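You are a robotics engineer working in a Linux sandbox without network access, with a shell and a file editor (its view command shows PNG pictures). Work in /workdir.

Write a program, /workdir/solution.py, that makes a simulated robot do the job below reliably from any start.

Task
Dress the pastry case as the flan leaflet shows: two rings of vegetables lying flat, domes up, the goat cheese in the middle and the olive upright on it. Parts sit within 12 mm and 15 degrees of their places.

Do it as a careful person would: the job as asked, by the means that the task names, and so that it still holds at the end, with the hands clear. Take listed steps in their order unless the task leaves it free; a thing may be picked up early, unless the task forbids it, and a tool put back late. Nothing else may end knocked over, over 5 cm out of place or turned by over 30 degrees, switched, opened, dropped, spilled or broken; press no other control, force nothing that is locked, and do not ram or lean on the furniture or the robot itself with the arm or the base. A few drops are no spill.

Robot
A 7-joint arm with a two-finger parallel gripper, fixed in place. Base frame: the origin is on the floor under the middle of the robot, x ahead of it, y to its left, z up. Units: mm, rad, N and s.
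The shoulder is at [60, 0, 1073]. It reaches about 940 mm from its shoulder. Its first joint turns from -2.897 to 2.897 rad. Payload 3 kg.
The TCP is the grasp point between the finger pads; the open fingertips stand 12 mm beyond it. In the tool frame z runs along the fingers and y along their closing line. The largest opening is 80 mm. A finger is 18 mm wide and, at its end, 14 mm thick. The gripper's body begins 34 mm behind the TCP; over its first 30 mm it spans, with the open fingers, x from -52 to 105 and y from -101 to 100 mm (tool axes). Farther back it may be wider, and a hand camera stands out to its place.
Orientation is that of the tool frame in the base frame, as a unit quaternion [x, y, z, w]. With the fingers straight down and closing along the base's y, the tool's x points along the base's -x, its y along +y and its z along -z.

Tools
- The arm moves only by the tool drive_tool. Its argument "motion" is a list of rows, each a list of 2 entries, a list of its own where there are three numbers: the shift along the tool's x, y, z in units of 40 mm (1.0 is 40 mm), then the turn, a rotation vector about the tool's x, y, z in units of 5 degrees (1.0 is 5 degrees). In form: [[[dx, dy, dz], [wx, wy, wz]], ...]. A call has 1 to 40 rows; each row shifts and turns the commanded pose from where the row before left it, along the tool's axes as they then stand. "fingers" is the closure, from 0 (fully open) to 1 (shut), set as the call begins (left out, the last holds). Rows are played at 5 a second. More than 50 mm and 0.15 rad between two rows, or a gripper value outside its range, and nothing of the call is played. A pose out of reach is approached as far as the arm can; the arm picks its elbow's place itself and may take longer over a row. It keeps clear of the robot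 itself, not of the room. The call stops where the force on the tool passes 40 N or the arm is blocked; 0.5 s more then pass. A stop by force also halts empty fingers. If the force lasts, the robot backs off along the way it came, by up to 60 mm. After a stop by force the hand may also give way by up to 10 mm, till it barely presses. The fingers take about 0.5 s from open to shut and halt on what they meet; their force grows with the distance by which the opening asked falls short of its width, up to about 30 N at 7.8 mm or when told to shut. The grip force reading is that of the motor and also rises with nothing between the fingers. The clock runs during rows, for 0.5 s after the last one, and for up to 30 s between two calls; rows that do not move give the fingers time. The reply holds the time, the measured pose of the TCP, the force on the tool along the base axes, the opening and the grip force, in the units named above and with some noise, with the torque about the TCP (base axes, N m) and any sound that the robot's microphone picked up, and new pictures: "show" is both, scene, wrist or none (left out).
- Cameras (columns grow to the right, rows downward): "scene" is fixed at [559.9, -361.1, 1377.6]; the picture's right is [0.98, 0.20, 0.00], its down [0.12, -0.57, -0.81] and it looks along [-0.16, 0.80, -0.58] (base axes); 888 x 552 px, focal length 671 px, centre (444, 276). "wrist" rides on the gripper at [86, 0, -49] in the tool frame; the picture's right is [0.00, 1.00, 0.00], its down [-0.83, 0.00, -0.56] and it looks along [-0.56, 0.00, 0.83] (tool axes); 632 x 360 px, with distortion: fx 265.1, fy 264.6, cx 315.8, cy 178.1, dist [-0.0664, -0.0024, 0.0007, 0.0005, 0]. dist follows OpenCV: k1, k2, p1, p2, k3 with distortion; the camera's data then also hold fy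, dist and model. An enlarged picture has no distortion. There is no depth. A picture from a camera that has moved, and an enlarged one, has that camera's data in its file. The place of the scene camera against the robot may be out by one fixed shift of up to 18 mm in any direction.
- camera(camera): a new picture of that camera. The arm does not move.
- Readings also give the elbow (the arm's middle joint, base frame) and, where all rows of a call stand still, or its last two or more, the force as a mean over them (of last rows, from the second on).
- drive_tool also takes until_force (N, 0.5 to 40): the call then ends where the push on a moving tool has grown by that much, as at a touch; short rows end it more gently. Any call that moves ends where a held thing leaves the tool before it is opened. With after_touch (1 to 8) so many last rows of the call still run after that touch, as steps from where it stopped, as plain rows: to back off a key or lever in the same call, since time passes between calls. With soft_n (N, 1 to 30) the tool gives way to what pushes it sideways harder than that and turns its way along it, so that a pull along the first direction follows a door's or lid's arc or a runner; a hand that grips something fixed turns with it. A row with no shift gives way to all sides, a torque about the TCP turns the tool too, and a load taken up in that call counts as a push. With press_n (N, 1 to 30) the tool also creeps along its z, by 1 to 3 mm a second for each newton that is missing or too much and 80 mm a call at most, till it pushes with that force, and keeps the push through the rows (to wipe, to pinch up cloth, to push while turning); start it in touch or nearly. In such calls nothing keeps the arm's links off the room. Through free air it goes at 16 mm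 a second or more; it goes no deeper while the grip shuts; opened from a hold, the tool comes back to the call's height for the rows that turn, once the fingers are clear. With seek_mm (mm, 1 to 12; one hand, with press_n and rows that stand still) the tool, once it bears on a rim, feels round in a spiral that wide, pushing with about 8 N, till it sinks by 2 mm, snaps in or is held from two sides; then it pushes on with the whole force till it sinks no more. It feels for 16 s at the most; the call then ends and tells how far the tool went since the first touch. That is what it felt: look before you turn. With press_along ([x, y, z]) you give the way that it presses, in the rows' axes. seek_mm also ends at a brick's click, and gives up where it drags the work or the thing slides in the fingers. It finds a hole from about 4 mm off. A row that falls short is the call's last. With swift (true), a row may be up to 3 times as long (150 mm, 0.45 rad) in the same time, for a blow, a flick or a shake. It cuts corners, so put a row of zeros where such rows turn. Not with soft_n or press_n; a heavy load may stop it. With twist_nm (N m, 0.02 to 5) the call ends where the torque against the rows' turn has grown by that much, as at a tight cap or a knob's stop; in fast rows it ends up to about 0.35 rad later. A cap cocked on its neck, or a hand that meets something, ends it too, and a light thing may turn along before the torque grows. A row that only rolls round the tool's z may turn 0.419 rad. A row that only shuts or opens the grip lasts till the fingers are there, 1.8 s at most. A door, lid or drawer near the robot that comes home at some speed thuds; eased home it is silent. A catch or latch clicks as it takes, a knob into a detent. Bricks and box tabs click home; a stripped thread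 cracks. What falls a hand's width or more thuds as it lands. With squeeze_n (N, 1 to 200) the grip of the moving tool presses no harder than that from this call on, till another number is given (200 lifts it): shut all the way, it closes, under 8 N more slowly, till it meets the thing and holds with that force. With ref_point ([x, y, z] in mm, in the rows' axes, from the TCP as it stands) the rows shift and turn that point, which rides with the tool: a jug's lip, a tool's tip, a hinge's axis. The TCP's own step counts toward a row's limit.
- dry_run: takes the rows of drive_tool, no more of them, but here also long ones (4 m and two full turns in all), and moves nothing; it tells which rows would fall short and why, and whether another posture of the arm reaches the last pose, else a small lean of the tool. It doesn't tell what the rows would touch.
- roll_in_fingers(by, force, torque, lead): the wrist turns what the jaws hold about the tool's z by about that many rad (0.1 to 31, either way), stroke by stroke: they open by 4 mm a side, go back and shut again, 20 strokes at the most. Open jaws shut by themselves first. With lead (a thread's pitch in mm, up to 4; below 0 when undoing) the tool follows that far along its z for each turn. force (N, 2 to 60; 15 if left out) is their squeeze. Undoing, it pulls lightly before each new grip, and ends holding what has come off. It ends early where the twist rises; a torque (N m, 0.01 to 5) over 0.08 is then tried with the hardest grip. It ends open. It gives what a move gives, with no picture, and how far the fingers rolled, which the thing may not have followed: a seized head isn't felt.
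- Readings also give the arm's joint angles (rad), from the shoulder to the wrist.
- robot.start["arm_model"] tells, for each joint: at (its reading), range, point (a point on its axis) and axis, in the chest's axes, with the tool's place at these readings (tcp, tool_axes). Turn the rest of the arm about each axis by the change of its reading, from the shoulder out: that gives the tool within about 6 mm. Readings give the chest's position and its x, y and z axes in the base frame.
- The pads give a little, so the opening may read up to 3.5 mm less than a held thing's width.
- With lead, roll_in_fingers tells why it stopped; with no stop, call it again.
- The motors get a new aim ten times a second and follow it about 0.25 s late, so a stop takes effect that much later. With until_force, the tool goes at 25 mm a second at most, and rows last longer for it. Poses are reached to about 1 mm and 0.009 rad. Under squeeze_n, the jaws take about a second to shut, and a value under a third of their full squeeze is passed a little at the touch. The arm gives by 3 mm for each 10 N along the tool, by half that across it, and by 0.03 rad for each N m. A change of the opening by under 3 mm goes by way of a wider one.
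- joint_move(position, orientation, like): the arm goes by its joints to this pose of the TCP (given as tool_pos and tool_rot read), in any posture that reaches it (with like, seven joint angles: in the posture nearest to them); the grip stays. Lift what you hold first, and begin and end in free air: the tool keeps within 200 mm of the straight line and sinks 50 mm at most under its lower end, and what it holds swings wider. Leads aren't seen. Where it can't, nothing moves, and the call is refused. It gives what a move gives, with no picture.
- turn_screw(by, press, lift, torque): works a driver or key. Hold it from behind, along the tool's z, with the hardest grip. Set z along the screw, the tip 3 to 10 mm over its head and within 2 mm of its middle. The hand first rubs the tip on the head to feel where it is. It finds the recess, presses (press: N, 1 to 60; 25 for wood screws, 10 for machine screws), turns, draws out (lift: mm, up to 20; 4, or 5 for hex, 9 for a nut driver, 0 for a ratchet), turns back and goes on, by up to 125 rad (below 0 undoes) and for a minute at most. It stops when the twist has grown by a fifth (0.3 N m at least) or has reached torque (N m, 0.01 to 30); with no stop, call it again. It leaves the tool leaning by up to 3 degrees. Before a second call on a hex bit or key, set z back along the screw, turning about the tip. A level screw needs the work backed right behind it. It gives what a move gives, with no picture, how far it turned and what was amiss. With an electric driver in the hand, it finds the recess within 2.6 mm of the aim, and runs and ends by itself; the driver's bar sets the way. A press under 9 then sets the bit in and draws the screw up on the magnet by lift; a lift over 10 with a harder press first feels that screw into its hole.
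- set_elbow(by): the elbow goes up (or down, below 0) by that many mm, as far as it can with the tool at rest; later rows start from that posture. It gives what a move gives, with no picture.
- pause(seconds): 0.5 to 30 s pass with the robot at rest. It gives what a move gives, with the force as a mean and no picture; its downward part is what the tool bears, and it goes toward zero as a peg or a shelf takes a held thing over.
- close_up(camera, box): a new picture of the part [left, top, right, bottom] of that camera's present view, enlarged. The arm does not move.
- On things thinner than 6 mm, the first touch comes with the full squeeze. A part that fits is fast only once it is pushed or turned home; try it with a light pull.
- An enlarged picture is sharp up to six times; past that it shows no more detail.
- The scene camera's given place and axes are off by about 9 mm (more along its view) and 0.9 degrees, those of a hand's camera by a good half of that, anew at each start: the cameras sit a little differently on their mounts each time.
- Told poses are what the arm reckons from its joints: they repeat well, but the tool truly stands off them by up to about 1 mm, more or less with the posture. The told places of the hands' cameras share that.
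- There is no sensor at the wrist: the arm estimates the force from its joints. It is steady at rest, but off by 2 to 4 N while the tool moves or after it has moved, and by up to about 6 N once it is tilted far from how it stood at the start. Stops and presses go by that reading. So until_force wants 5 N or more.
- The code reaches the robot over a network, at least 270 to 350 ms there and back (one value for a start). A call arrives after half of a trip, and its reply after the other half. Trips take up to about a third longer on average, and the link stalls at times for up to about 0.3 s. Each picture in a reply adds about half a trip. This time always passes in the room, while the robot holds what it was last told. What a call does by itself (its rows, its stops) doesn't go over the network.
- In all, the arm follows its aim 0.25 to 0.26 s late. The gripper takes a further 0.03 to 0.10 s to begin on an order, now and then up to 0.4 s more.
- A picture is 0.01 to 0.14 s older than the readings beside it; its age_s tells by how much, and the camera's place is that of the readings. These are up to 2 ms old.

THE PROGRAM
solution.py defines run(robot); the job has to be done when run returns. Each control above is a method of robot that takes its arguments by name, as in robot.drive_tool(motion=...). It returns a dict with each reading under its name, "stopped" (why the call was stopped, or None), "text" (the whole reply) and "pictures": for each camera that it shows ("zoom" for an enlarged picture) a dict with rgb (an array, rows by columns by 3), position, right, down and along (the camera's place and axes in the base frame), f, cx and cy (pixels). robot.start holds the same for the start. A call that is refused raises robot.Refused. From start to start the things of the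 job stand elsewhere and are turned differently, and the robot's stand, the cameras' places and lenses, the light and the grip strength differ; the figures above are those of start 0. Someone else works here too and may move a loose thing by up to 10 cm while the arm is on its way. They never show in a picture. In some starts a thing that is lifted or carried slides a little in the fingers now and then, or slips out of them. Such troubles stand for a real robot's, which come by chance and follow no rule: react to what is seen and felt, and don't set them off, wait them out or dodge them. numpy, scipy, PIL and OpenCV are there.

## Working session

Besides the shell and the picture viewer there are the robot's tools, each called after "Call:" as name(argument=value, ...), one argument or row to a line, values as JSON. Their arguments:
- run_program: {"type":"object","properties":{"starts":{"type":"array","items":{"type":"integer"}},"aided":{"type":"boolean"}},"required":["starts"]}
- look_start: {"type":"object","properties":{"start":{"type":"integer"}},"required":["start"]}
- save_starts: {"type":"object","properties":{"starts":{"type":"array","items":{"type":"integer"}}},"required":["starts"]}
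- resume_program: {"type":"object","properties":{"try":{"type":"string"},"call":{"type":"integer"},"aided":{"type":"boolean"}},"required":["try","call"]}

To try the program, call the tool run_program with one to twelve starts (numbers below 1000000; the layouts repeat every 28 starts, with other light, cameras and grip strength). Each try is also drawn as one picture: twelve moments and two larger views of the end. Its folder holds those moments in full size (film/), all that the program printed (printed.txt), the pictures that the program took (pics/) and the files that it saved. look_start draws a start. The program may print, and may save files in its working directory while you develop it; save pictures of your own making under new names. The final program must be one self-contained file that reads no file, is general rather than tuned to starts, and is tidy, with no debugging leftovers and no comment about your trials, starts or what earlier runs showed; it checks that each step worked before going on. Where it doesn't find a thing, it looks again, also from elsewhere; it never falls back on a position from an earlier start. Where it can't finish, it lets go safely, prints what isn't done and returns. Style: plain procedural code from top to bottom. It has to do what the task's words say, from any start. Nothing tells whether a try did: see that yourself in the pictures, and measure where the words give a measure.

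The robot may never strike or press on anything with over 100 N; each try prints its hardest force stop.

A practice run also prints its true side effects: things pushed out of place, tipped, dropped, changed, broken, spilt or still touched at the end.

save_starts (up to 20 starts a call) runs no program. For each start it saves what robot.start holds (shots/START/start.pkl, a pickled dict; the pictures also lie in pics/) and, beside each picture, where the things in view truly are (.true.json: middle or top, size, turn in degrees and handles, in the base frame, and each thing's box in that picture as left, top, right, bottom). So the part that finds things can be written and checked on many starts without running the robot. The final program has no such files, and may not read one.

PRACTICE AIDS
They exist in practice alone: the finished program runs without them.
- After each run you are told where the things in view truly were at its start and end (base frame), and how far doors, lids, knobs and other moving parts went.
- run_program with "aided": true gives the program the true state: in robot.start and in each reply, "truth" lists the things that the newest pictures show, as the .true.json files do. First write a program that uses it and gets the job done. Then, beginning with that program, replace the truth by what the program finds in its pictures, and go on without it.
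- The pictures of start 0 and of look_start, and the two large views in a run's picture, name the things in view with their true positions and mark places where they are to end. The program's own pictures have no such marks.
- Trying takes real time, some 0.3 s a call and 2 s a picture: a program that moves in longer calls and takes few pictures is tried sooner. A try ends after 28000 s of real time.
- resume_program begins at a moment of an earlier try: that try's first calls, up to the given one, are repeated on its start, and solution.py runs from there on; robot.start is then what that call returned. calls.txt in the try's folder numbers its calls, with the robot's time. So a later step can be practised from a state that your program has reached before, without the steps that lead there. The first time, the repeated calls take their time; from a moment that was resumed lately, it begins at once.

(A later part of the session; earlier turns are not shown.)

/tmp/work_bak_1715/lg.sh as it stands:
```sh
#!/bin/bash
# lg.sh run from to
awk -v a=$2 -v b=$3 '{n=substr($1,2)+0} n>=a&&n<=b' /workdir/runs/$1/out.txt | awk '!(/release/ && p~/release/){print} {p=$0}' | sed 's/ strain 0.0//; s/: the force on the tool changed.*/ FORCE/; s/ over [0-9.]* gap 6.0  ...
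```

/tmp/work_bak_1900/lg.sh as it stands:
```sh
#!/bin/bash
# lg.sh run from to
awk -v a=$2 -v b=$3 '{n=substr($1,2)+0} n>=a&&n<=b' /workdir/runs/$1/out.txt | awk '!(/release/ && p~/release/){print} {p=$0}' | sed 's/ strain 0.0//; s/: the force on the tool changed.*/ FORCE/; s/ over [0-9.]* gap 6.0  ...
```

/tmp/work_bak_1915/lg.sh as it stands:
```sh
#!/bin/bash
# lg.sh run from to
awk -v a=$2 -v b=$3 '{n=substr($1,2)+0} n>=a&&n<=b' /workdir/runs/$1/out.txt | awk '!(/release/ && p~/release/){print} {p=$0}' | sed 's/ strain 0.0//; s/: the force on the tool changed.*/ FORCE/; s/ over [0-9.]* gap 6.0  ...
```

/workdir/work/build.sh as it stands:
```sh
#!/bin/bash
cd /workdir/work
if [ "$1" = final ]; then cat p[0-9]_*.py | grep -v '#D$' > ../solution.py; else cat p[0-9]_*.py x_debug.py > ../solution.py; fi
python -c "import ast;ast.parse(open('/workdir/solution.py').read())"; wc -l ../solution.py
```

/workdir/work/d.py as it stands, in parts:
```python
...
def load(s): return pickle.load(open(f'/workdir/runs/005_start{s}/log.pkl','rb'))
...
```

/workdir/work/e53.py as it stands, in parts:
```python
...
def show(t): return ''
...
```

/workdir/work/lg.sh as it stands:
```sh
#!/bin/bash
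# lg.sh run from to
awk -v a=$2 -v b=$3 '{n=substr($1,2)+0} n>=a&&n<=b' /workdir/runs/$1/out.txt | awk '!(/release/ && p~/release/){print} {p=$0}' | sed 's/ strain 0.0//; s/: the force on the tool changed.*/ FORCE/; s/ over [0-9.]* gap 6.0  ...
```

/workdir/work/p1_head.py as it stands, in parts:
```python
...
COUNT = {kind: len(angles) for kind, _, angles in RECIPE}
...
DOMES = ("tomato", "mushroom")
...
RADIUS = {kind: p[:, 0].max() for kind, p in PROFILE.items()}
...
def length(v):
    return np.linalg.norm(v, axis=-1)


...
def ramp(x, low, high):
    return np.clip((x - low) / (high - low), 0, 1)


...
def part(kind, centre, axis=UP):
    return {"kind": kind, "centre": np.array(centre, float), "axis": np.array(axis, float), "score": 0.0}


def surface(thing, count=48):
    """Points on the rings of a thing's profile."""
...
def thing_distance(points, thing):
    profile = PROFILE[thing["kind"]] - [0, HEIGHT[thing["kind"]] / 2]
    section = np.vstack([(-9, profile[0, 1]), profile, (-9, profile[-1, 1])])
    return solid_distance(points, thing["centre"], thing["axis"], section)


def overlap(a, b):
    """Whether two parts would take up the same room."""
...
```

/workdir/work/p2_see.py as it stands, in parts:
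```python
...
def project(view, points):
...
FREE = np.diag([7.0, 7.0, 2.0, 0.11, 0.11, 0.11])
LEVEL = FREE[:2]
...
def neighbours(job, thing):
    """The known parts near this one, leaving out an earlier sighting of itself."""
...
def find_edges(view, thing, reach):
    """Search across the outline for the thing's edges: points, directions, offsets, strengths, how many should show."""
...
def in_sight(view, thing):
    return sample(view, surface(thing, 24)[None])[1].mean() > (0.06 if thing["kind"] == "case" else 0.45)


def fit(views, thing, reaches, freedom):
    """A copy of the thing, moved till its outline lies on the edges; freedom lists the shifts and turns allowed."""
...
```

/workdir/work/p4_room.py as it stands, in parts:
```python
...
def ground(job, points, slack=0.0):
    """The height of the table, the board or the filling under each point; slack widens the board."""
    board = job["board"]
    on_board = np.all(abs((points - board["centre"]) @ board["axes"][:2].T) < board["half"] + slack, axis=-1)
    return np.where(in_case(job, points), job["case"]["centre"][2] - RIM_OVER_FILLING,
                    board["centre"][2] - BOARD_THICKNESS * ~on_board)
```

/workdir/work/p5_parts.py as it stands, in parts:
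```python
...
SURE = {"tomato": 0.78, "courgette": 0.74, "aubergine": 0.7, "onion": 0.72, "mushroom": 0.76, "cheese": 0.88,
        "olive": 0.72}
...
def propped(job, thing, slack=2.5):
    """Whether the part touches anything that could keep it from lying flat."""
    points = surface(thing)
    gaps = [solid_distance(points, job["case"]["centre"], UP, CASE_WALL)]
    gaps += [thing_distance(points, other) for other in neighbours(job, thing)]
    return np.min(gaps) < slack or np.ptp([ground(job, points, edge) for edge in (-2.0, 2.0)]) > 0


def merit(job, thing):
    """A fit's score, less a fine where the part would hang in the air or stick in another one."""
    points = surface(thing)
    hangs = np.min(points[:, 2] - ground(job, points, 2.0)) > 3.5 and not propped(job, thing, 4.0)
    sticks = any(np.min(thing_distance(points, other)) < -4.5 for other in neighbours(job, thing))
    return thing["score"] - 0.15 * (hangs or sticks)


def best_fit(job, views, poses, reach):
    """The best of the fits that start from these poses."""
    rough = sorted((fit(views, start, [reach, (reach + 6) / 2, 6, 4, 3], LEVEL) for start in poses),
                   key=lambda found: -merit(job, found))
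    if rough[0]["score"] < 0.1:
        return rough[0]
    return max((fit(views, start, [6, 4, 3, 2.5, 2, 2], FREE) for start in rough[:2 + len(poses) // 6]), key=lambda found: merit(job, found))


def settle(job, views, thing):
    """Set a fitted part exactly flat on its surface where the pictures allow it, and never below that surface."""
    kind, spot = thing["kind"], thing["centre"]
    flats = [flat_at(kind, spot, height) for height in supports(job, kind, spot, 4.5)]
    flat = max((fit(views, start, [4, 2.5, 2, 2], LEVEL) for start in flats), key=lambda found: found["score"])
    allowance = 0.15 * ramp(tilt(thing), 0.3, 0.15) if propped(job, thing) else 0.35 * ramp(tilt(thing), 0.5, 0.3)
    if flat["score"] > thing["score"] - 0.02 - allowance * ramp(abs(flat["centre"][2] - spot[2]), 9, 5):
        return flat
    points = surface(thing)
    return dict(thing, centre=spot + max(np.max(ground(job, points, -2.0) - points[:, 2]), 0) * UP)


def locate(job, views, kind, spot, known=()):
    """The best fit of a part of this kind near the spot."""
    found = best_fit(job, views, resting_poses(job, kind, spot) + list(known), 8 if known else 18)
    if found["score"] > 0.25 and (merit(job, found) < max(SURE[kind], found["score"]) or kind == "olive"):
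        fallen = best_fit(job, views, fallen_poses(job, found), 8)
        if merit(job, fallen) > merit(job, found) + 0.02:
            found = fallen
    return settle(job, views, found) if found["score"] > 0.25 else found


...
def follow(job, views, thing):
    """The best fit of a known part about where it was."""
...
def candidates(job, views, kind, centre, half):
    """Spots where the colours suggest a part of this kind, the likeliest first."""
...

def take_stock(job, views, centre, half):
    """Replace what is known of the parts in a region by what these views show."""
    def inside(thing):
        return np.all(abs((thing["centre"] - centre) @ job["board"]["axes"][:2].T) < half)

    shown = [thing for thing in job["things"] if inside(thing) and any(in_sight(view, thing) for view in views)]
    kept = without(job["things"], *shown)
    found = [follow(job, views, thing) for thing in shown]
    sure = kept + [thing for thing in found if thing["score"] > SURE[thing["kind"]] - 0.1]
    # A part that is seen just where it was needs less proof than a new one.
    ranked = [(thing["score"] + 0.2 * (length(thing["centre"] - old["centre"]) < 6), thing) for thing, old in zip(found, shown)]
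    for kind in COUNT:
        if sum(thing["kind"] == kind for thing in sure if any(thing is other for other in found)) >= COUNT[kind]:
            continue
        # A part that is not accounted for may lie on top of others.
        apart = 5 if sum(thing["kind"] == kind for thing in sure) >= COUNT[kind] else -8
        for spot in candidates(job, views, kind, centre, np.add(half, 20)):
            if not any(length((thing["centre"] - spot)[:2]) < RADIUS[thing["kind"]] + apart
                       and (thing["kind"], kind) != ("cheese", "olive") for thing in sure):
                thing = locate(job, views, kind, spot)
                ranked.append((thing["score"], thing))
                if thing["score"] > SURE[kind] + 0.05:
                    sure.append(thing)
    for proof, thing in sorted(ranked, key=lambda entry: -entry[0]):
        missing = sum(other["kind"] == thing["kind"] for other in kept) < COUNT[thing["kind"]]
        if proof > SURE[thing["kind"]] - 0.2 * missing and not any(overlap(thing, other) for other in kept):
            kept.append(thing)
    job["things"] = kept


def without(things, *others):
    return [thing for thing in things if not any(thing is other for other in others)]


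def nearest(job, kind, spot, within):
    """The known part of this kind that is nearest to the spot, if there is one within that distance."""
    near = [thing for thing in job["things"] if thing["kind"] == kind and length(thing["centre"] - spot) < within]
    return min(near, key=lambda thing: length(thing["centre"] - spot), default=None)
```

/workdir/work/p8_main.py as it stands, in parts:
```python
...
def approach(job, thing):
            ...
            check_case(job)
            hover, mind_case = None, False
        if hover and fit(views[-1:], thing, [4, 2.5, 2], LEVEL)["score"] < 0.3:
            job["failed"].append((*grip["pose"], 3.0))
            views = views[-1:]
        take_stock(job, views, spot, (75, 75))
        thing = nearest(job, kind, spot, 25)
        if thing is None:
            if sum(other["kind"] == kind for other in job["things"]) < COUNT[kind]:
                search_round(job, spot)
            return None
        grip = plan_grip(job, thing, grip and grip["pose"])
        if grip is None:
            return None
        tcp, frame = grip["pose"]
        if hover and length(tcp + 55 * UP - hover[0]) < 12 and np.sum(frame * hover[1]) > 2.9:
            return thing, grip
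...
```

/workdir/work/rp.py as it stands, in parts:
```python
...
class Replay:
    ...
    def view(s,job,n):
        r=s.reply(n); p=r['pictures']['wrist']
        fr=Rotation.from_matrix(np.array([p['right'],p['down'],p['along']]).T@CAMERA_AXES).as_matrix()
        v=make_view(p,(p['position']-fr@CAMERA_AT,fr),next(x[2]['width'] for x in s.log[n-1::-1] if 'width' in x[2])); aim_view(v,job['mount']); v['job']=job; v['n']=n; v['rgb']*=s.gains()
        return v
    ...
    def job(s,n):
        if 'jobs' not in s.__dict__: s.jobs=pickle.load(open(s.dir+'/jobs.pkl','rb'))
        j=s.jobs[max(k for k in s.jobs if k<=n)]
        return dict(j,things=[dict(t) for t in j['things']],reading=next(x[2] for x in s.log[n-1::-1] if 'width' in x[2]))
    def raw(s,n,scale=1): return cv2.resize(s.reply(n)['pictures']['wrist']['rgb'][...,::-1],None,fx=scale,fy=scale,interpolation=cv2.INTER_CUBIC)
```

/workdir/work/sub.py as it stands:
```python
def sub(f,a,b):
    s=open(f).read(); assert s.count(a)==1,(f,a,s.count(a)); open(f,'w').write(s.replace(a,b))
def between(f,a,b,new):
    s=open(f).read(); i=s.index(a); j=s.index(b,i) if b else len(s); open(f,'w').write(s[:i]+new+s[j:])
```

View /workdir/work/t.png

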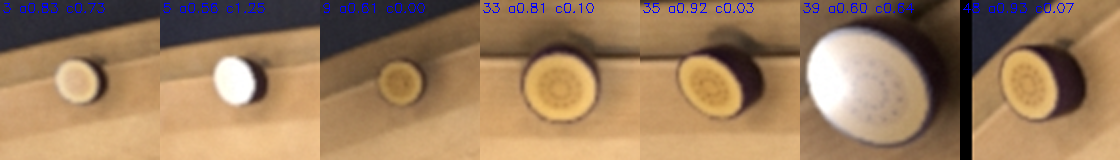

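```bash
cd /workdir/work && python - <<'E'
from sub import *
between('p5_parts.py','def take_stock','def without','''def tally(things, kind):
    return sum(thing["kind"] == kind for thing in things)


def take_stock(job, views, centre, half):
    """Replace what is known of the parts in a region by what these views show."""
    def inside(thing):
        return np.all(abs((thing["centre"] - centre) @ job["board"]["axes"][:2].T) < half)

    def claim(entry):
        """A part that is missing from the list goes before one that would be over the recipe's count."""
        proof, kind = entry[0], entry[1]["kind"]
        return proof - SURE[kind] + 0.2 if tally(kept, kind) < COUNT[kind] else min(proof - SURE[kind], 0.2)

    shown = [thing for thing in job["things"] if inside(thing) and any(in_sight(view, thing) for view in views)]
    kept = without(job["things"], *shown)
    found = [follow(job, views, thing) for thing in shown]
    sure = [thing for thing in found if thing["score"] > SURE[thing["kind"]] - 0.1]
    # A part that is seen just where it was needs less proof than a new one.
    ranked = [(thing["score"] + 0.2 * (length(thing["centre"] - old["centre"]) < 6), thing) for thing, old in zip(found, shown)]
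    for kind in [kind for kind in COUNT if tally(sure, kind) < COUNT[kind]]:
        # A part that is not accounted for may lie on top of others.
        apart = 5 if tally(kept + sure, kind) >= COUNT[kind] else -8
        for spot in candidates(job, views, kind, centre, np.add(half, 20)):
            beside = [other["kind"] for other in kept + sure if length((other["centre"] - spot)[:2]) < RADIUS[other["kind"]] + apart]
            if all((other, kind) == ("cheese", "olive") or (other != kind and tally(sure, other) > COUNT[other]) for other in beside):
                thing = locate(job, views, kind, spot)
                ranked.append((thing["score"], thing))
                if thing["score"] > SURE[kind] + 0.05:
                    sure.append(thing)
    while ranked:
        entry = max(ranked, key=claim)
        ranked = without(ranked, entry)
        if claim(entry) > 0 and not any(overlap(entry[1], other) for other in kept):
            kept.append(entry[1])
    job["things"] = kept


''')
sub('p8_main.py','''sum(other["kind"] == kind for other in job["things"]) < COUNT[kind]''','''tally(job["things"], kind) < COUNT[kind]''')
E
./build.sh; ./lg.sh 016_start112 134 152 170; ./lg.sh 016_start112 324 360 170; echo; ./lg.sh 016_start112 555 700 170
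```

```text
1574 ../solution.py
[134] case cas(495,497,788.3|0|0.89) [0.3 0.  0. ]
[134] in case 1 | 20
[134] === place 1 tomato try 0 clock 289.4
[134] grip tom(439,718,760.7|0|0.85) cost -1.0 yaw 225 lean 16 strain 0.1
[136] grip tom(439,718,760.7|0|0.77) cost -2.9 yaw 225 lean 16 strain 0.1
[138] grip tom(443,721,768.8|27|0.80) cost 0.4 yaw 225 lean 20
[142] shut 35.2 3.4 [-0.7, 0.3, -2.1]
[144] held 0.15 -> 0.30 [ 2.  -0.   4.9] [0.  0.  1.3] turn 26
[144] release cost -10.9 gap 5.0 room 3.0 miss 0.0 lift 0.5 flat 48 slant 3 yaw 210 lean 45
[146] held 0.09 -> 0.29 [ 2.  -0.   4.9] [2.4 0.1 5.1] turn -10
[147] drive 9 [0.2 0.7 7. ] stopped in row 9 FORCE
[147] down [0.2 0.7 7. ] [-0.9, 1.5, 0.5] 35.2
[152] case cas(495,497,788.3|0|0.86) [ 0.1 -0.1  0. ]
[152] in case 1 | 20
[152] === place 2 tomato try 0 clock 324.2
[152] grip tom(285,441,772.7|0|0.94) cost -4.8 yaw 210 lean 0
[324] case cas(495,497,788.3|0|0.88) [ 0.1 -0.1  0. ]
[324] in case 1 | 20
[324] === place 11 aubergine try 0 clock 689.6
[324] grip aub(667,118,770.8|0|0.68) cost -4.8 yaw 67 lean 0
[326] grip aub(667,119,770.8|0|0.92) cost -6.0 yaw 53 lean 0
[328] grip aub(667,119,770.8|0|0.93) cost -6.3 yaw 52 lean 0
[332] shut 38.9 3.0 [-1.2, 1.5, -1.4]
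[334] held 0.46 -> 0.65 [ 0.3  0.  12.3] [ 0.6 -0.   0.6] turn 0
[334] release cost -6.2 gap 2.2 room 3.0 miss 5.7 lift 0.0 flat 0 slant 0 yaw 145 lean 0
[335] drive 15 [ 20.9 -41.1   0.6] stopped in row 14: the held thing left the tool; the commanded pose is now the measured one
[335] LOST OR MISSED [536.  367.6 820.7] 23.5
[336] drive 3 [ 1.9 -1.9 -0.4] None
[339] case cas(495,497,788.3|0|0.86) [ 0.2 -0.1  0. ]
[341] in case 2 | 19
[347] searched [536.  367.6 762.3] oni(364,306,770.8|0|0.83) oni(679,238,770.8|0|0.76) aub(409,473,779.8|0|0.83) tom(563,430,781.7|0|0.93) tom(428,430,781.7|0|0.91) oli(5
[347] === place 11 aubergine try 1 clock 741.9
[347] grip aub(592,266,770.8|0|0.67) cost -4.8 yaw 135 lean 0
[347] grip aub(592,266,770.8|0|0.67) cost -4.8 yaw 135 lean 0
[349] grip aub(592,265,770.8|0|0.92) cost -6.0 yaw 120 lean 0
[351] grip aub(592,265,770.8|0|0.88) cost -6.3 yaw 120 lean 0
[355] shut 38.3 3.4 [-1.1, -0.9, 0.1]
[357] held 0.76 -> 0.80 [ 0.3 -0.  12.6] [ 0.  -0.  -0.5] turn -1
[357] release cost -6.8 gap 2.4 room 3.0 miss 5.7 lift 0.0 flat -0 slant 0 yaw 145 lean 0
[359] held 0.12 -> 0.66 [ 0.3 -0.  12.6] [1.2 0.  2.1] turn 0
[359] release cost -8.5 gap 4.1 room 3.0 miss 6.0 lift 0.0 flat -0 slant 0 yaw 150 lean 0

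[557] case cas(495,497,788.3|0|0.84) [-0.   0.1  0. ]
[557] in case 1 | oli(462,492,798.3|7|0.83) 20
[563] searched [463.4 480.6 771.3] che(495,492,779.3|0|1.19) tom(427,566,781.7|0|0.96) mus(480,545,780.2|0|0.94) mus(459,459,780.2|0|0.93) tom(563,430,781.7|0|0.93) tom(5
[563] === place 19 olive try 0 clock 1211.0
[563] grip oli(460,489,798.3|8|0.70) cost -3.6 yaw 54 lean 9
[567] grip oli(464,493,798.4|14|0.65) cost -4.7 over 22.8 gap 5.8 open 6.0 yaw 42 lean 15
[569] grip oli(462,493,781.3|0|0.61) cost 19.6 over 5.2 gap -0.8 open 6.0 yaw 142 lean 40
[569] grip oli(462,493,781.3|0|0.61) cost 14.7 over 5.5 gap -0.4 open 6.0 yaw 135 lean 0
[571] === place 19 olive try 1 clock 1236.5
[571] grip che(496,492,779.3|0|1.34) cost 10.0 over 8.5 gap 0.5 open 1.8 yaw 157 lean 0
[571] grip che(496,492,779.3|0|1.34) cost 8.9 over 8.3 gap 1.3 open 6.0 yaw 45 lean 8
[571] grip mus(459,459,780.2|0|0.94) cost 2.0 over 3.0 gap 2.4 open 3.5 yaw 38 lean 0
[571] grip mus(480,545,780.2|0|0.87) cost 3.1 over 3.0 gap 2.5 open 1.8 yaw 75 lean 0
[571] grip mus(480,545,780.2|0|0.87) cost 6.2 over 3.0 gap 2.0 open 3.5 yaw 105 lean 0
[571] grip cou(405,520,779.8|0|0.84) cost 11.6 over 6.5 gap 1.2 open 1.8 yaw 128 lean 24
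[571] grip cou(405,520,779.8|0|0.84) cost 9.9 over 8.2 gap 1.6 open 3.5 yaw 128 lean 16
[571] grip aub(409,473,779.8|0|0.81) cost 14.8 over 8.5 gap -0.7 open 1.8 yaw 135 lean 0
[571] grip aub(409,473,779.8|0|0.81) cost 18.3 over 8.5 gap -0.5 open 1.8 yaw 83 lean 0
[571] grip oni(445,512,779.8|0|0.78) cost 0.2 over 8.5 gap 2.0 open 6.0 yaw 172 lean 0
[571] grip oni(506,448,779.8|0|0.70) cost 3.2 over 8.5 gap 2.3 open 1.8 yaw 105 lean 0
[571] grip oni(506,448,779.8|0|0.70) cost 3.2 over 8.5 gap 2.8 open 6.0 yaw 105 lean 0
[571] dig oli(462,494,780.5|79|0.78) che(496,492,779.3|0|1.34) mus(459,459,780.2|0|0.94) mus(480,545,780.2|0|0.87) cou(405,520,779.8|0|0.84) aub(409,473,779.8|0|0.81) oni
[571] grip oni(445,512,779.8|0|0.78) cost 0.2 over 8.5 gap 2.0 open 6.0 yaw 172 lean 0
[573] grip oni(445,513,779.8|0|0.86) cost -0.2 over 8.5 gap 2.8 open 3.5 yaw 172 lean 0
[575] grip oni(444,512,779.8|0|0.79) cost -0.2 over 8.5 gap 2.6 open 3.5 yaw 172 lean 0
[579] shut 33.2 5.0 [-0.7, 0.8, 0.0]
[581] held 0.77 -> 0.77 [ 0.3 -0.  12.3] [ 0.4 -0.  -0.3] turn -1
[581] release cost -12.3 gap 5.0 room 3.0 miss 0.0 lift 0.0 flat 0 slant 0 yaw 175 lean 0
[583] held 0.71 -> 0.75 [ 0.3 -0.  12.3] [ 0.4 -0.  -0.3] turn -1
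[584] down [-0.2 -0.   0.1] [-1.1, 0.9, -0.5] 33.2
[589] case cas(495,497,788.3|0|0.81) [0.  0.2 0. ]
[591] in case 2 | oli(463,494,779.8|89|0.95) 20
[591] grip oli(463,494,779.8|89|0.95) cost 29.9 over 5.6 gap -0.5 open 6.0 yaw 138 lean 0
[591] grip oli(463,494,779.8|89|0.95) cost 29.9 over 5.6 gap -0.5 open 6.0 yaw 138 lean 0
[595] grip oli(463,494,779.8|88|0.74) cost 42.3 over 1.2 gap -0.8 open 1.8 yaw 143 lean 30
[597] grip oli(463,494,779.9|88|0.77) cost 40.0 over 1.3 gap -0.7 open 1.8 yaw 143 lean 30
[600] drive 8 [-0.6  0.8  2.7] stopped in row 8 FORCE
[601] shut 19.4 5.6 [-0.7, 0.9, 0.1]
[603] held 0.73 -> 0.74 [ 3.5  0.  11.8] [-0.2  0.   0.2] turn -0
[603] release cost -12.3 gap 5.0 room 3.0 miss 0.0 lift 0.0 flat 0 slant 0 yaw 145 lean 0
[605] held 0.73 -> 0.72 [ 3.5  0.  11.8] [-0.1  0.   0.3] turn 0
[606] down [ 0.  -0.1 -0.2] [-0.9, 1.0, 0.0] 19.4
[611] case cas(495,497,788.3|0|0.85) [-0.2  0.1  0. ]
[613] in case 2 | 20
[613] === place 13 onion try 0 clock 1348.9
[613] grip oni(290,554,770.8|0|0.00) cost -4.8 yaw 128 lean 0
[615] grip oni(291,554,770.8|0|0.89) cost -6.0 yaw 113 lean 0
[617] grip oni(291,554,770.8|0|0.86) cost -6.3 yaw 112 lean 0
[621] shut 33.4 4.5 [-0.9, 0.5, -0.7]
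[623] held 0.64 -> 0.77 [-0.3  0.  12.2] [ 0.7 -0.  -0.3] turn -2
[623] release cost -11.6 gap 4.6 room 3.0 miss 0.0 lift 0.0 flat -0 slant 0 yaw 175 lean 0
[625] held 0.68 -> 0.80 [-0.3  0.  12.2] [ 0.4 -0.  -0.3] turn -1
[626] down [ 0.1 -0.  -0.1] [-1.4, 0.4, 0.2] 33.4
[631] case cas(495,497,788.3|0|0.81) [-0.1 -0.   0. ]
[633] in case 2 | 20
[633] === place 19 olive try 2 clock 1391.8
[633] grip oli(502,228,772.3|0|0.00) cost -4.8 yaw 128 lean 0
[633] grip oli(502,228,772.3|0|0.00) cost -4.8 yaw 128 lean 0
[637] grip oli(501,228,772.3|0|0.76) cost -6.2 yaw 112 lean 0
[639] grip oli(502,229,771.0|86|0.87) cost 5.6 yaw 56 lean 27 strain 0.1
[639] grip oli(502,229,771.0|86|0.87) cost 8.3 yaw 56 lean 48
[641] grip oli(502,229,771.1|85|0.81) cost 3.6 yaw 57 lean 26
[641] grip oli(502,229,771.1|85|0.81) cost 6.2 yaw 57 lean 26
[645] shut 16.3 4.2 [-0.6, 0.4, -0.6]
[647] held 0.52 -> 0.62 [-0.5 -0.   9.2] [0.3 0.  0.4] turn 0
[647] release cost -12.1 gap 5.0 room 3.0 miss 0.0 lift 0.0 flat 60 slant 0 yaw 120 lean 60
[649] held 0.62 -> 0.78 [-0.5 -0.   9.2] [0.3 0.  0.5] turn -0
[650] down [-0.   0.5  0.3] [-1.6, 0.7, 0.8] 16.3
[655] case cas(495,497,788.3|0|0.84) [0.2 0.  0. ]
[655] in case 1 | 20
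[655] === place 19 olive try 3 clock 1447.1
[658] case cas(495,497,788.3|0|0.90) [0.2 0.  0. ]
[658] in case 1 | 20
[676] stock aub(585,521,779.8|0|0.73) aub(519,411,779.8|0|0.73) aub(410,473,779.8|0|0.66) aub(475,586,779.8|0|0.64) che(496,492,779.3|0|1.29) cou(588,475,779.8|0|0.79) co
[676] === place 19 olive try 4 clock 1480.7
[676] grip oli(504,230,772.3|0|0.80) cost -4.8 yaw 75 lean 0
[676] grip oli(504,230,772.3|0|0.80) cost -4.8 yaw 75 lean 0
[680] grip oli(504,230,772.3|0|0.88) cost -6.2 yaw 60 lean 0
[682] grip oli(504,230,772.3|0|0.86) cost -6.3 yaw 60 lean 0
[686] shut 16.5 3.7 [-0.7, 1.0, 0.1]
[688] held 0.45 -> 0.43 [-0.1 -0.   7.5] [ 0.  -0.  -0.2] turn 0
[688] release cost -12.3 gap 5.0 room 3.0 miss 0.0 lift 0.0 flat -0 slant 0 yaw 60 lean 0
[690] held 0.65 -> 0.64 [-0.1 -0.   7.5] [-0.1  0.  -0. ] turn 0
[691] down [ 0.5  0.2 -0.4] [-0.9, 1.4, -0.6] 16.5
[696] case cas(495,497,788.3|0|0.89) [-0.  0.  0.]
[696] in case 1 | 20
[698] case cas(495,497,788.3|0|0.86) [-0.1 -0.2  0. ]
```

```bash
cd /workdir/work && ./lg.sh 016_start113 455 575 170; echo; ./lg.sh 016_start115 470 580 170
```

```text
[456] in case 2 | 19
[462] searched [708.3 466.7 749.9] oli(623,473,770.5|88|0.94) 20
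[462] === place 19 olive try 0 clock 981.7
[462] grip oli(623,473,770.5|88|0.94) cost 8.4 over 3.2 gap 5.9 open 6.0 yaw 176 lean 32
[462] grip oli(623,473,770.5|88|0.94) cost 7.9 over 2.6 gap 5.9 open 6.0 yaw 176 lean 49
[466] grip oli(623,473,770.6|86|0.93) cost 7.6 over 3.1 gap 5.4 open 6.0 yaw 175 lean 33
[466] grip oli(623,473,770.6|86|0.93) cost 6.6 yaw 175 lean 48
[468] grip oli(623,473,770.6|87|0.89) cost 7.6 over 3.1 gap 5.3 open 6.0 yaw 176 lean 33
[468] grip oli(623,473,770.6|87|0.89) cost 6.5 yaw 176 lean 48
[471] drive 8 [-10.8  -0.2  13.6] stopped in row 4 FORCE
[474] LOST OR MISSED [610.1 473.4 833.1] 80.0
[478] case cas(404,487,787.9|0|0.82) [0.3 0.2 0. ]
[480] in case 2 | 20
[486] searched [610.1 473.4 761.9] aub(431,399,779.4|0|0.91) oni(419,436,779.4|0|0.86) mus(456,467,779.8|0|0.95) oli(623,473,770.7|85|0.95) tom(474,556,781.3|0|0.95) cou(
[486] === place 19 olive try 1 clock 1032.4
[486] grip oli(623,473,770.7|85|0.95) cost 9.5 yaw 86 lean 0
[486] grip oli(623,473,770.7|85|0.95) cost 13.5 yaw 86 lean 0
[486] grip oli(623,473,770.7|85|0.95) cost 9.5 yaw 86 lean 0
[486] grip oli(623,473,770.7|85|0.95) cost 13.5 yaw 86 lean 0
[490] grip oli(623,473,770.6|87|0.87) cost 8.1 yaw 86 lean 0
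[490] grip oli(623,473,770.6|87|0.87) cost 12.1 yaw 86 lean 0
[492] grip oli(623,473,770.6|87|0.86) cost 8.0 yaw 85 lean 0
[492] grip oli(623,473,770.6|87|0.86) cost 12.0 yaw 85 lean 0
[496] shut 19.7 4.7 [-1.2, 0.5, 2.3]
[498] held 0.80 -> 0.79 [0.3 0.  6. ] [-0.  0. -0.] turn 0
[498] release cost -12.3 gap 5.0 room 3.0 miss 0.0 lift 0.0 flat 0 slant 0 yaw 85 lean 0
[500] held 0.68 -> 0.70 [0.3 0.  6. ] [-0.1  0.  -0. ] turn 0
[501] down [-0.6  0.9  0.6] [-0.8, 1.5, 1.4] 19.7
[506] case cas(404,487,787.9|0|0.87) [ 0.  -0.3  0. ]
[508] in case 2 | 20
[508] === place 19 olive try 2 clock 1077.3
[508] grip oli(621,306,771.9|0|0.00) cost -4.8 yaw 60 lean 0
[508] grip oli(621,306,771.9|0|0.00) cost -4.8 yaw 60 lean 0
[512] grip oli(622,307,770.4|89|0.95) cost 4.8 yaw 174 lean 32
[512] grip oli(622,307,770.4|89|0.95) cost 7.9 yaw 174 lean 32
[514] grip oli(622,307,770.5|88|0.85) cost 3.2 yaw 177 lean 31
[514] grip oli(622,307,770.5|88|0.85) cost 6.0 yaw 177 lean 31
[518] shut 16.2 4.6 [0.7, 0.6, 0.9]
[520] held 0.52 -> 0.58 [-0.2  0.   9.1] [ 0.3 -0.   0.5] turn 0
[520] release cost -12.3 gap 5.0 room 3.0 miss 0.0 lift 0.0 flat 57 slant 0 yaw 175 lean 57
[522] held 0.60 -> 0.87 [-0.2  0.   9.1] [ 0.4 -0.   0.6] turn -0
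[523] down [-0.3  0.  -0.6] [-1.2, -0.2, 2.4] 16.2
[528] case cas(404,487,787.9|0|0.84) [0.2 0.2 0. ]
[530] in case 2 | 20
[530] === place 19 olive try 3 clock 1124.6
[533] case cas(404,487,787.9|0|0.86) [ 0.3 -0.2  0. ]
[533] in case 1 | oni(419,436,779.4|0|0.55) 20
[551] stock aub(492,511,779.4|0|0.79) aub(431,399,779.4|0|0.78) aub(317,464,779.4|0|0.76) aub(380,572,779.4|0|0.72) che(406,486,778.9|0|1.17) cou(383,394,779.4|0|0.90) co
[551] === place 19 olive try 4 clock 1157.2
[551] grip oli(622,305,771.9|0|0.88) cost -4.8 yaw 75 lean 0
[551] grip oli(622,305,771.9|0|0.88) cost -4.8 yaw 75 lean 0
[555] grip oli(623,306,771.9|0|0.89) cost -6.2 yaw 60 lean 0
[557] grip oli(623,306,771.9|0|0.78) cost -6.3 yaw 60 lean 0
[561] shut 16.5 5.4 [-2.0, -0.4, 1.7]
[563] held 0.12 -> 0.45 [0.5 0.  7.9] [-0.5 -0.  -1.2] turn -0
[563] release cost -12.3 gap 5.0 room 3.0 miss 0.0 lift 0.0 flat 0 slant 0 yaw 60 lean 0
[565] held 0.72 -> 0.65 [-0.1 -0.   6.7] [ 0.  -0.  -0.1] turn -0
[566] down [ 0.3 -0.1  0.1] [-0.5, 1.4, 0.7] 16.5
[571] case cas(404,488,787.9|0|0.75) [0.4 0.6 0. ]
[571] in case 1 | 20
[573] case cas(404,488,787.9|0|0.77) [0.2 0.5 0. ]

[474] case cas(438,383,788.2|0|0.91) [-0.3  0.   0. ]
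[474] in case 1 | 20
[480] searched [744.3 363.8 750.2] oli(703,367,759.0|85|0.87) 20
[480] === place 19 olive try 0 clock 1037.3
[484] === place 19 olive try 1 clock 1045.1
[484] dig oli(703,366,759.1|84|0.75)
[492] case cas(438,383,788.2|0|0.90) [-0.   0.1  0. ]
[492] in case 1 | 20
[498] searched [702.9 366.4 750.2] cou(531,362,779.7|0|0.96) aub(525,408,779.7|0|0.91) oli(714,376,758.7|89|0.96) 20
[498] grip oli(714,376,758.7|89|0.96) cost 10.6 yaw 19 lean 0
[498] grip oli(714,376,758.7|89|0.96) cost 14.6 yaw 19 lean 0
[498] grip oli(714,376,758.7|89|0.96) cost 10.6 yaw 19 lean 0
[498] grip oli(714,376,758.7|89|0.96) cost 14.6 yaw 19 lean 0
[502] grip oli(714,376,758.7|89|0.81) cost 12.4 over 2.6 gap 6.0 open 1.8 yaw 15 lean 0
[502] grip oli(714,376,758.7|89|0.81) cost 13.0 yaw 15 lean 0
[504] grip oli(714,376,758.9|88|0.83) cost 11.3 over 2.7 gap 6.0 open 1.8 yaw 14 lean 0
[504] grip oli(714,376,758.9|88|0.83) cost 12.0 yaw 14 lean 0
[508] shut 19.5 5.4 [0.4, 0.3, -0.7]
[510] held 0.54 -> 0.52 [0.  0.  5.1] [0.4 0.  0.4] turn 0
[510] release cost -12.3 gap 5.0 room 3.0 miss 0.0 lift 0.0 flat 0 slant 0 yaw 15 lean 0
[512] held 0.48 -> 0.50 [0.  0.  5.1] [0.4 0.  0.4] turn 0
[513] down [-0.2  0.5 -0.4] [-0.1, 0.5, 0.5] 19.5
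[518] case cas(438,383,788.2|0|0.89) [ 0.1 -0.   0. ]
[518] in case 1 | 20
[518] === place 19 olive try 2 clock 1130.3
[518] grip oli(672,217,772.2|0|0.00) cost -4.8 yaw 15 lean 0
[518] grip oli(672,217,772.2|0|0.00) cost -4.8 yaw 15 lean 0
[522] grip oli(672,219,771.1|85|0.88) cost 5.9 yaw 106 lean 38
[522] grip oli(672,219,771.1|85|0.88) cost 6.5 yaw 106 lean 48
[524] grip oli(672,219,771.0|86|0.85) cost 4.8 yaw 105 lean 36
[524] grip oli(672,219,771.0|86|0.85) cost 4.9 yaw 105 lean 49
[528] shut 16.3 2.6 [-0.1, -0.3, -1.7]
[530] held 0.58 -> 0.78 [0.3 0.  9.5] [0.4 0.  0.5] turn 0
[530] release cost 1.2 gap -1.1 room 3.0 miss 0.0 lift 0.0 flat -50 slant 9 yaw 105 lean 41
[532] held 0.42 -> 0.35 [0.3 0.  9.5] [0.5 0.  0.3] turn 0
[533] drive 10 [0.8 1.3 4.9] stopped in row 10 FORCE
[533] down [0.8 1.3 4.9] [0.3, 1.0, 1.1] 16.3
[538] case cas(438,383,788.2|0|0.92) [-0.1 -0.1  0. ]
[538] in case 1 | 20
[538] === place 19 olive try 3 clock 1172.5
[541] case cas(439,383,788.2|0|0.93) [ 0.2 -0.2  0. ]
[541] in case 1 | 20
[559] stock aub(526,408,779.7|0|0.91) aub(350,362,779.7|0|0.90) aub(460,295,779.7|0|0.87) aub(419,472,779.7|0|0.85) che(440,382,779.2|0|1.37) cou(349,408,779.7|0|0.95) co
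[559] === place 19 olive try 4 clock 1203.7
[559] grip oli(688,175,772.2|0|0.94) cost -4.8 yaw 75 lean 0
[559] grip oli(688,175,772.2|0|0.94) cost -4.8 yaw 75 lean 0
[563] grip oli(688,175,772.2|0|0.92) cost -6.2 yaw 60 lean 0
[565] grip oli(688,175,772.2|0|0.86) cost -6.3 yaw 60 lean 0
[569] shut 16.3 5.5 [0.5, 0.4, -0.1]
[571] held 0.48 -> 0.57 [-0.3  0.   7.1] [0.5 0.  0.5] turn 0
[571] release cost -12.3 gap 5.0 room 3.0 miss 0.0 lift 0.0 flat 0 slant 0 yaw 60 lean 0
[573] held 0.49 -> 0.81 [-0.3  0.   7.1] [0.6 0.  0.5] turn 0
[573] release cost -12.3 gap 5.0 room 3.0 miss 0.0 lift 0.0 flat 0 slant 0 yaw 60 lean 0
[575] held 0.76 -> 0.77 [0.4 0.  7.6] [ 0.3  0.  -0.2] turn -0
[576] down [ 0.3 -0.1 -0.3] [-0.2, -0.3, 0.2] 16.3
```

```bash
cd /workdir/work && cat > e61.py <<'E'
from rp import *
for run,ns in (('016_start113',(470,471)),('016_start112',(147,)),('016_start115',(533,))):
    R=Replay(run)
    for n in ns: print(run,n,R.log[n-1][2]['text'][:700].replace('\n',' | '))
R=Replay('016_start112'); job=R.job(134)
vs=[R.view(job,n) for n in (136,138)]
take_stock(job,vs[:1],np.array([439,718,760.7]),(75,75)); print(show(nearest(job,'tomato',np.array([439,718,760.7]),25)))
take_stock(job,vs,np.array([439,718,760.7]),(75,75)); print(show(nearest(job,'tomato',np.array([439,718,760.7]),25)))
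R3=Replay('016_start113')
cv2.imwrite('t.png',np.vstack([np.hstack([R.raw(n) for n in (136,138)]),np.hstack([R.raw(144),R3.raw(468)])]))
E
rm -f t.png; python e61.py; ls ../shots | head -30; python - <<'E'
import json,glob
for f in glob.glob('/workdir/shots/0/pics/*scene.true.json')+glob.glob('/workdir/shots/0/*scene.true.json'):
    d=json.load(open(f)); 
    for t in (d if isinstance(d,list) else d.get('things',d)):
        if 'tomato' in str(t)[:60]: print(str(t)[:250])
E
```

```text
016_start113 470 clock: 1004.1 | tool_pos: [609.1, 474.6, 803.1] | tool_rot: [0.914, -0.034, 0.404, 0.016] | force: [-1.8, 1.0, 0.1] | ft_torque: [-0.06, -0.21, -0.36] | width: 29.0 | grip_force: 0.0 | joint angles: [0.101, 1.077, 0.871, 1.684, -2.012, 1.087, -1.089] | elbow: [355.9, 92.9, 1175.9] | joints allow a turn about the tool's z of: [3.491, -2.618] | chest position: [-0.1, -0.1, 1073.2] | chest axes: [[1.0, 0.0, 0.0], [0.0, 1.0, 0.0], [0.0, 0.0, 1.0]]
016_start113 471 clock: 1005.7 | tool_pos: [610.3, 473.3, 791.2] | tool_rot: [0.914, -0.03, 0.403, 0.014] | force: [-2.2, -0.6, 0.8] | ft_torque: [-0.11, -0.31, -0.07] | width: 29.0 | grip_force: 0.1 | joint angles: [0.11, 1.094, 0.852, 1.672, -2.028, 1.072, -1.082] | elbow: [357.0, 94.9, 1170.0] | joints allow a turn about the tool's z of: [3.491, -2.618] | chest position: [-0.1, -0.1, 1073.2] | chest axes: [[1.0, 0.0, 0.0], [0.0, 1.0, 0.0], [0.0, 0.0, 1.0]] | stopped in row 4: the force on the tool changed by as much as was asked; the commanded pose now lies on the row's line, as far along as the tool got
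016_start112 147 clock: 317.1 | tool_pos: [558.4, 563.4, 793.3] | tool_rot: [0.892, 0.239, 0.371, -0.1] | force: [-0.9, 1.5, 0.5] | ft_torque: [-0.04, -0.17, 0.07] | width: 35.2 | grip_force: 3.4 | joint angles: [0.599, 0.925, 0.244, 1.534, -1.92, 0.312, -1.189] | elbow: [297.1, 185.9, 1199.0] | joints allow a turn about the tool's z of: [3.84, -2.618] | chest position: [-0.1, -0.2, 1073.1] | chest axes: [[1.0, 0.0, 0.0], [0.0, 1.0, 0.0001], [0.0, -0.0001, 1.0]] | stopped in row 9: the force on the tool changed by as much as was asked; the commanded pose now lies on the row's line, as far along as the tool got
016_start115 533 clock: 1164.3 | tool_pos: [690.5, 171.7, 786.1] | tool_rot: [0.85, -0.397, -0.314, -0.147] | force: [0.3, 1.0, 1.1] | ft_torque: [-0.13, 0.0, 0.01] | width: 16.3 | grip_force: 3.2 | joint angles: [-0.44, 1.159, 0.778, 1.379, -0.138, 1.213, -2.086] | elbow: [368.1, -81.1, 1146.0] | joints allow a turn about the tool's z of: [4.538, -1.745] | chest position: [0.2, -0.0, 1073.0] | chest axes: [[1.0, 0.0, 0.0], [0.0, 1.0, 0.0], [0.0, 0.0, 1.0]] | stopped in row 10: the force on the tool changed by as much as was asked; the commanded pose now lies on the row's line, as far along as the tool got
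tom(439,718,760.7|0|0.77)
tom(447,719,766.0|122|0.81)
0
1
10
11
12
13
2
28
29
3
30
31
32
33
34
35
36
37
38
39
4
40
41
5
56
57
58
59
6
60
{'name': 'tomato half', 'centre': [284.0, 442.0, 772.0], 'size': [40.0, 40.0, 21.0], 'yaw': -63.0, 'tilt': 0, 'foot_top_z': [762.0, 783.0], 'box': [348, 257, 374, 279]}
{'name': 'tomato half', 'centre': [223.0, 523.0, 772.0], 'size': [40.0, 40.0, 21.0], 'yaw': -156.0, 'tilt': 0, 'foot_top_z': [762.0, 783.0], 'box': [328, 226, 353, 245]}
{'name': 'tomato half', 'centre': [340.0, 599.0, 772.0], 'size': [40.0, 40.0, 21.0], 'yaw': -47.0, 'tilt': 0, 'foot_top_z': [762.0, 783.0], 'box': [407, 211, 430, 230]}
{'name': 'tomato half', 'centre': [438.0, 719.0, 760.0], 'size': [40.0, 40.0, 21.0], 'yaw': 112.0, 'tilt': 0, 'foot_top_z': [750.0, 771.0], 'box': [474, 191, 495, 208]}
```

View /workdir/work/t.png

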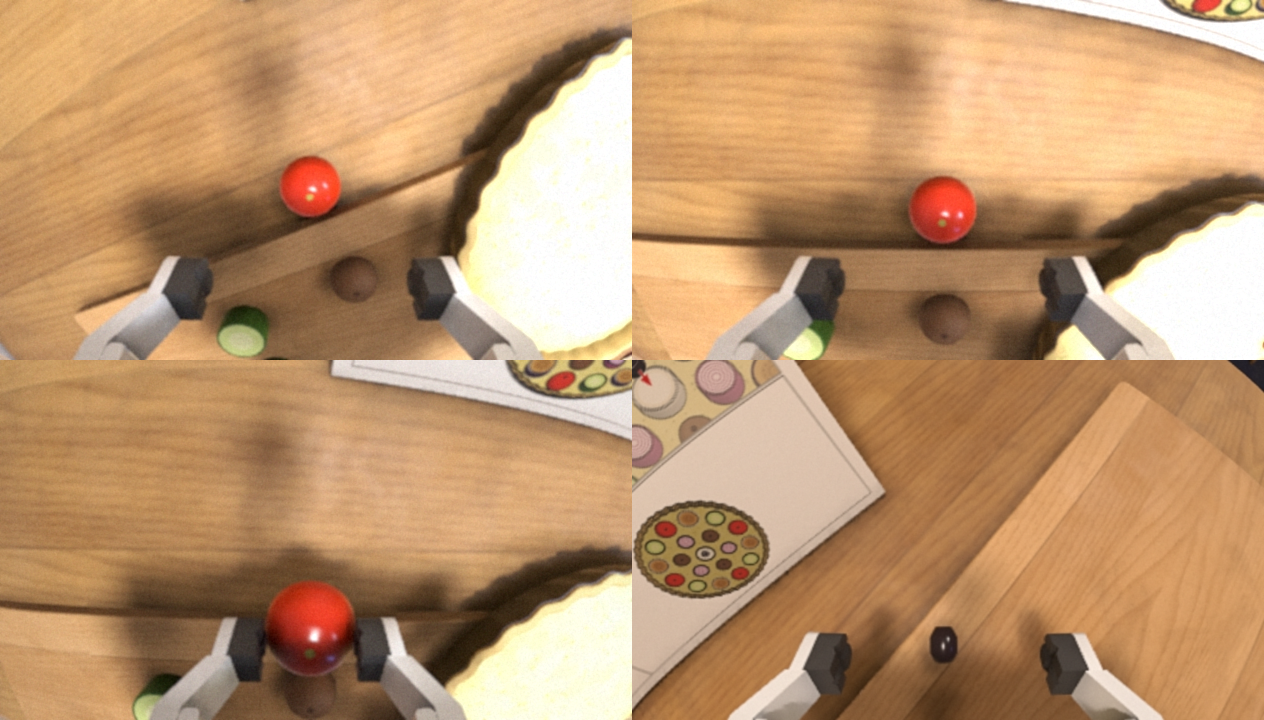

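```bash
cd /workdir/work && grep -n "^def " lib.py; cat > e62.py <<'E'
from rp import *
R=Replay('016_start112'); job=R.job(134)
vs=[R.view(job,n) for n in (136,138)]
t0=nearest(job,'tomato',np.array([439,718,760.7]),25)
flat=fit(vs,t0,[4,3,2],LEVEL); free=fit(vs,t0,[4,3,2,2],FREE); loc=locate(job,vs,'tomato',t0['centre'],[t0])
print(show(flat),show(free),show(loc),loc['axis'])
rows=[]
for t in (flat,loc):
    ims=[]
    for v in vs:
        s,o,f,st,due=find_edges(v,t,2); print(len(s),due,'off',np.round(f[::3],1),'str',np.round(st[::3],1))
        x,y=project(v,t['centre']).astype(int); im=cv2.resize(R.raw(v['n'])[y-45:y+45,x-45:x+45],None,fx=4,fy=4,interpolation=cv2.INTER_CUBIC)
        for p in project(v,s): cv2.circle(im,tuple(((p-[x-45,y-45]+.5)*4).astype(int)),2,(255,255,0),-1)
        ims.append(im)
    rows+=ims
cv2.imwrite('t.png',np.hstack(rows))
E
rm -f t.png; python e62.py
```

```text
5:def tool_of(pic,pos):
7:def kind_of(t):
10:def draw(view,things,scale=1,box=None):
19:def crop(view,t,n=220,w=70):
27:def crop_e(view,t,reach=3,n=220,w=70):
37:def stage1(s,run='009'):
52:def note(*x,job=None):
55:def show(t): return "%s(%.0f,%.0f,%.1f|%d|%.2f)" % (t["kind"][:3], *t["centre"], np.degrees(tilt(t)), t["score"])
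56:def show_pose(p, f):
tom(439,718,760.7|0|0.73) tom(440,718,761.3|5|0.75) tom(447,720,766.1|121|0.83) [ 0.83  0.21 -0.52]
48 48 off [ 0.2  0.4  0.2  0.3 -0.   0.4  0.5 -0.9  0.9  0.8  0.7  0.6  0.6  0.1 -0.1  0.4] str [1.  1.  1.  1.  1.  1.  1.  1.  0.9 0.9 0.3 0.6 1.  1.  1.  1. ]
48 48 off [ 0.1  0.6  0.6  0.8  0.4  0.3  1.   0.8 -1.5 -1.1 -1.   0.5  0.5  0.5  0.4 -0.4] str [1.  1.  1.  1.  1.  1.  1.  0.9 1.  1.  1.  0.4 1.  1.  1.  1. ]
48 48 off [-2.4 -2.6  2.3 -0.1  0.2 -1.1 -1.4 -2.5 -2.4 -2.4 -2.4 -2.3 -2.3 -1.3  0.2 -2.4] str [0.  0.  1.  0.5 1.  1.  0.3 0.  0.  0.  0.  0.  0.  1.  1.  0. ]
48 48 off [-2.3 -2.3 -2.6 -2.6  1.7  1.6 -1.1 -2.5 -2.6 -2.5 -2.5  2.  -2.3 -2.3 -2.4  0.4] str [0.  0.  0.  0.  0.6 1.  1.  0.  0.  0.  0.  0.  0.  0.  1.  1. ]
```

View /workdir/work/t.png

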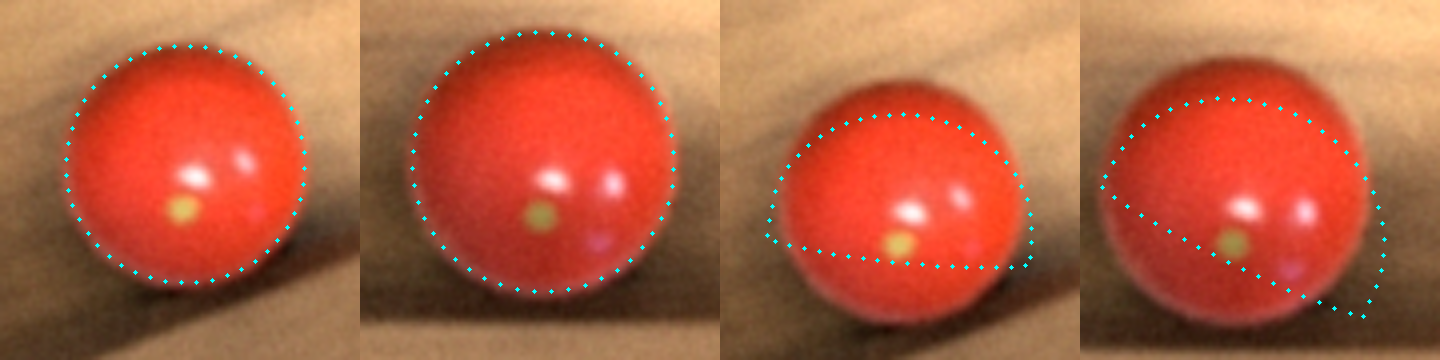

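```bash
cd /workdir/work && python - <<'E'
from sub import *
between('p5_parts.py','def merit','def best_fit','''def merit(job, thing):
    """A fit's score, less a fine where the part would hang in the air or stick in the ground or in another part."""
    points = surface(thing)
    hangs = np.min(points[:, 2] - ground(job, points, 2.0)) > 3.5 and not propped(job, thing, 4.0)
    sticks = any(np.min(thing_distance(points, other)) < -4.5 for other in neighbours(job, thing))
    sunk = np.max(ground(job, points, -4.0) - points[:, 2])
    return thing["score"] - 0.15 * (hangs or sticks) - 0.3 * ramp(sunk, 2.5, 8.0)


''')
sub('p5_parts.py','''    if flat["score"] > thing["score"] - 0.02 - allowance''','''    if merit(job, flat) > merit(job, thing) - 0.02 - allowance''')
sub('p5_parts.py','''    if found["score"] > 0.25 and (merit(job, found) < max(SURE[kind], found["score"]) or kind == "olive"):''','''    if found["score"] > 0.25 and (merit(job, found) < max(SURE[kind], found["score"] - 0.1) or kind == "olive"):''')
sub('p5_parts.py','''merit(job, found) + 0.02:''','''merit(job, found) + (0.05 if kind in DOMES else 0.02):''')
E
./build.sh; python e62.py | head -1; cat e58.py; cat e53.py | head -30
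```

```text
1575 ../solution.py
tom(439,718,760.7|0|0.73) tom(440,718,761.3|5|0.75) tom(439,718,760.7|0|0.72) [0. 0. 1.]
from rp import *
import lib,sys
def sh(t): return "%s(%.0f,%.0f,%.1f|%d|%.2f)" % (t["kind"][:3], *t["centre"], np.degrees(tilt(t)), t["score"])
CASES=(('36',464,'mushroom'),('117',464,'mushroom'),('118',510,'courgette'),('68',615,'mushroom'),('119',483,'mushroom'),('94',443,'mushroom'),('94',494,'mushroom'))
ims=[]
for run,n0,kind in CASES:
    R=Replay('016_start'+run); job=R.job(n0); ns=[n for n in R.shots() if n<=n0][-3:]
    if run in('119','94'): job['things']=[t for t in job['things'] if t['kind']!=kind or (tilt(t)<.01 and t['centre'][2]<783)]
    old=list(job['things']); V=[R.view(job,n) for n in ns]; t0=time.time()
    take_stock(job,V,job['case']['centre'],(160,160))
    new=[t for t in job['things'] if not any(o['kind']==t['kind'] and length(o['centre']-t['centre'])<2.5 for o in old)]
    print(run,len(old),len(job['things']),*map(sh,new),'%.0fs'%(time.time()-t0))
    ims.append(np.hstack([crop_e(v,(new or old)[-1],3,200,70) for v in V]))
ims.append(0*ims[0])
cv2.imwrite('t.png',np.vstack([np.hstack(ims[i:i+2]) for i in range(0,8,2)]))
from rp import *
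import time
def note(*a,**k): pass
def show(t): return ''
def show_pose(p,f): return ''
R=Replay('015_start36'); job=R.job(10000); b=job['board']
print(b['centre'],b['half'],len(job['things']))
others=[t for t in job['things'] if t['kind']!='olive']
for name,al,side in (('back',200,1),('front',200,-1),('back',-150,1)):
  for ang in (0,20,45,70,90):
    ax=heading(b['angle']+np.radians(ang))
    o=part('olive',b['centre']+al*b['axes'][0]-3.5*UP,ax)
    ext=((surface(o)-o['centre'])@b['axes'][1]).max()
    o['centre']=o['centre']+side*(b['half'][1]+ext+0.3)*b['axes'][1]
    j=dict(job,things=others+[o]); t0=time.time()
    g=plan_grip(j,o); p=None if g else plan_push(j,o)
    print(name,ang,o['centre'].round(),'grip %.1f'%g['cost'] if g else None, p and (((p[0]-o['centre'])@b['axes'].T).round(1),((p[1]-o['centre'])@b['axes'].T).round(1)),'%.1fs'%(time.time()-t0))
c=job['case']['centre']-17*UP
rng=np.random.default_rng(0); n=0;ok=0
while n<25:
    r=rng.uniform(25,118); a=rng.uniform(0,6.3); o=part('olive',c+r*heading(a)+8.5*UP,heading(rng.uniform(0,6.3)))
    s=surface(o)
    if min(thing_distance(s,t).min() for t in others)<0 or solid_distance(s,job['case']['centre'],UP,CASE_WALL).min()<0: continue
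    n+=1; j=dict(job,things=others+[o]); k=0
    while not plan_grip(j,o) and k<5:
        beside=[t for t in neighbours(j,o) if plan_grip(j,t)]
        if not beside: print('  stuck',plan_push(j,o) is not None); break
        j['things']=without(j['things'],min(beside,key=lambda t:length(t['centre']-o['centre']))); k+=1
    g=plan_grip(j,o); print('r %.0f removed %d'%(r,k), g and round(g['cost'],1))
```

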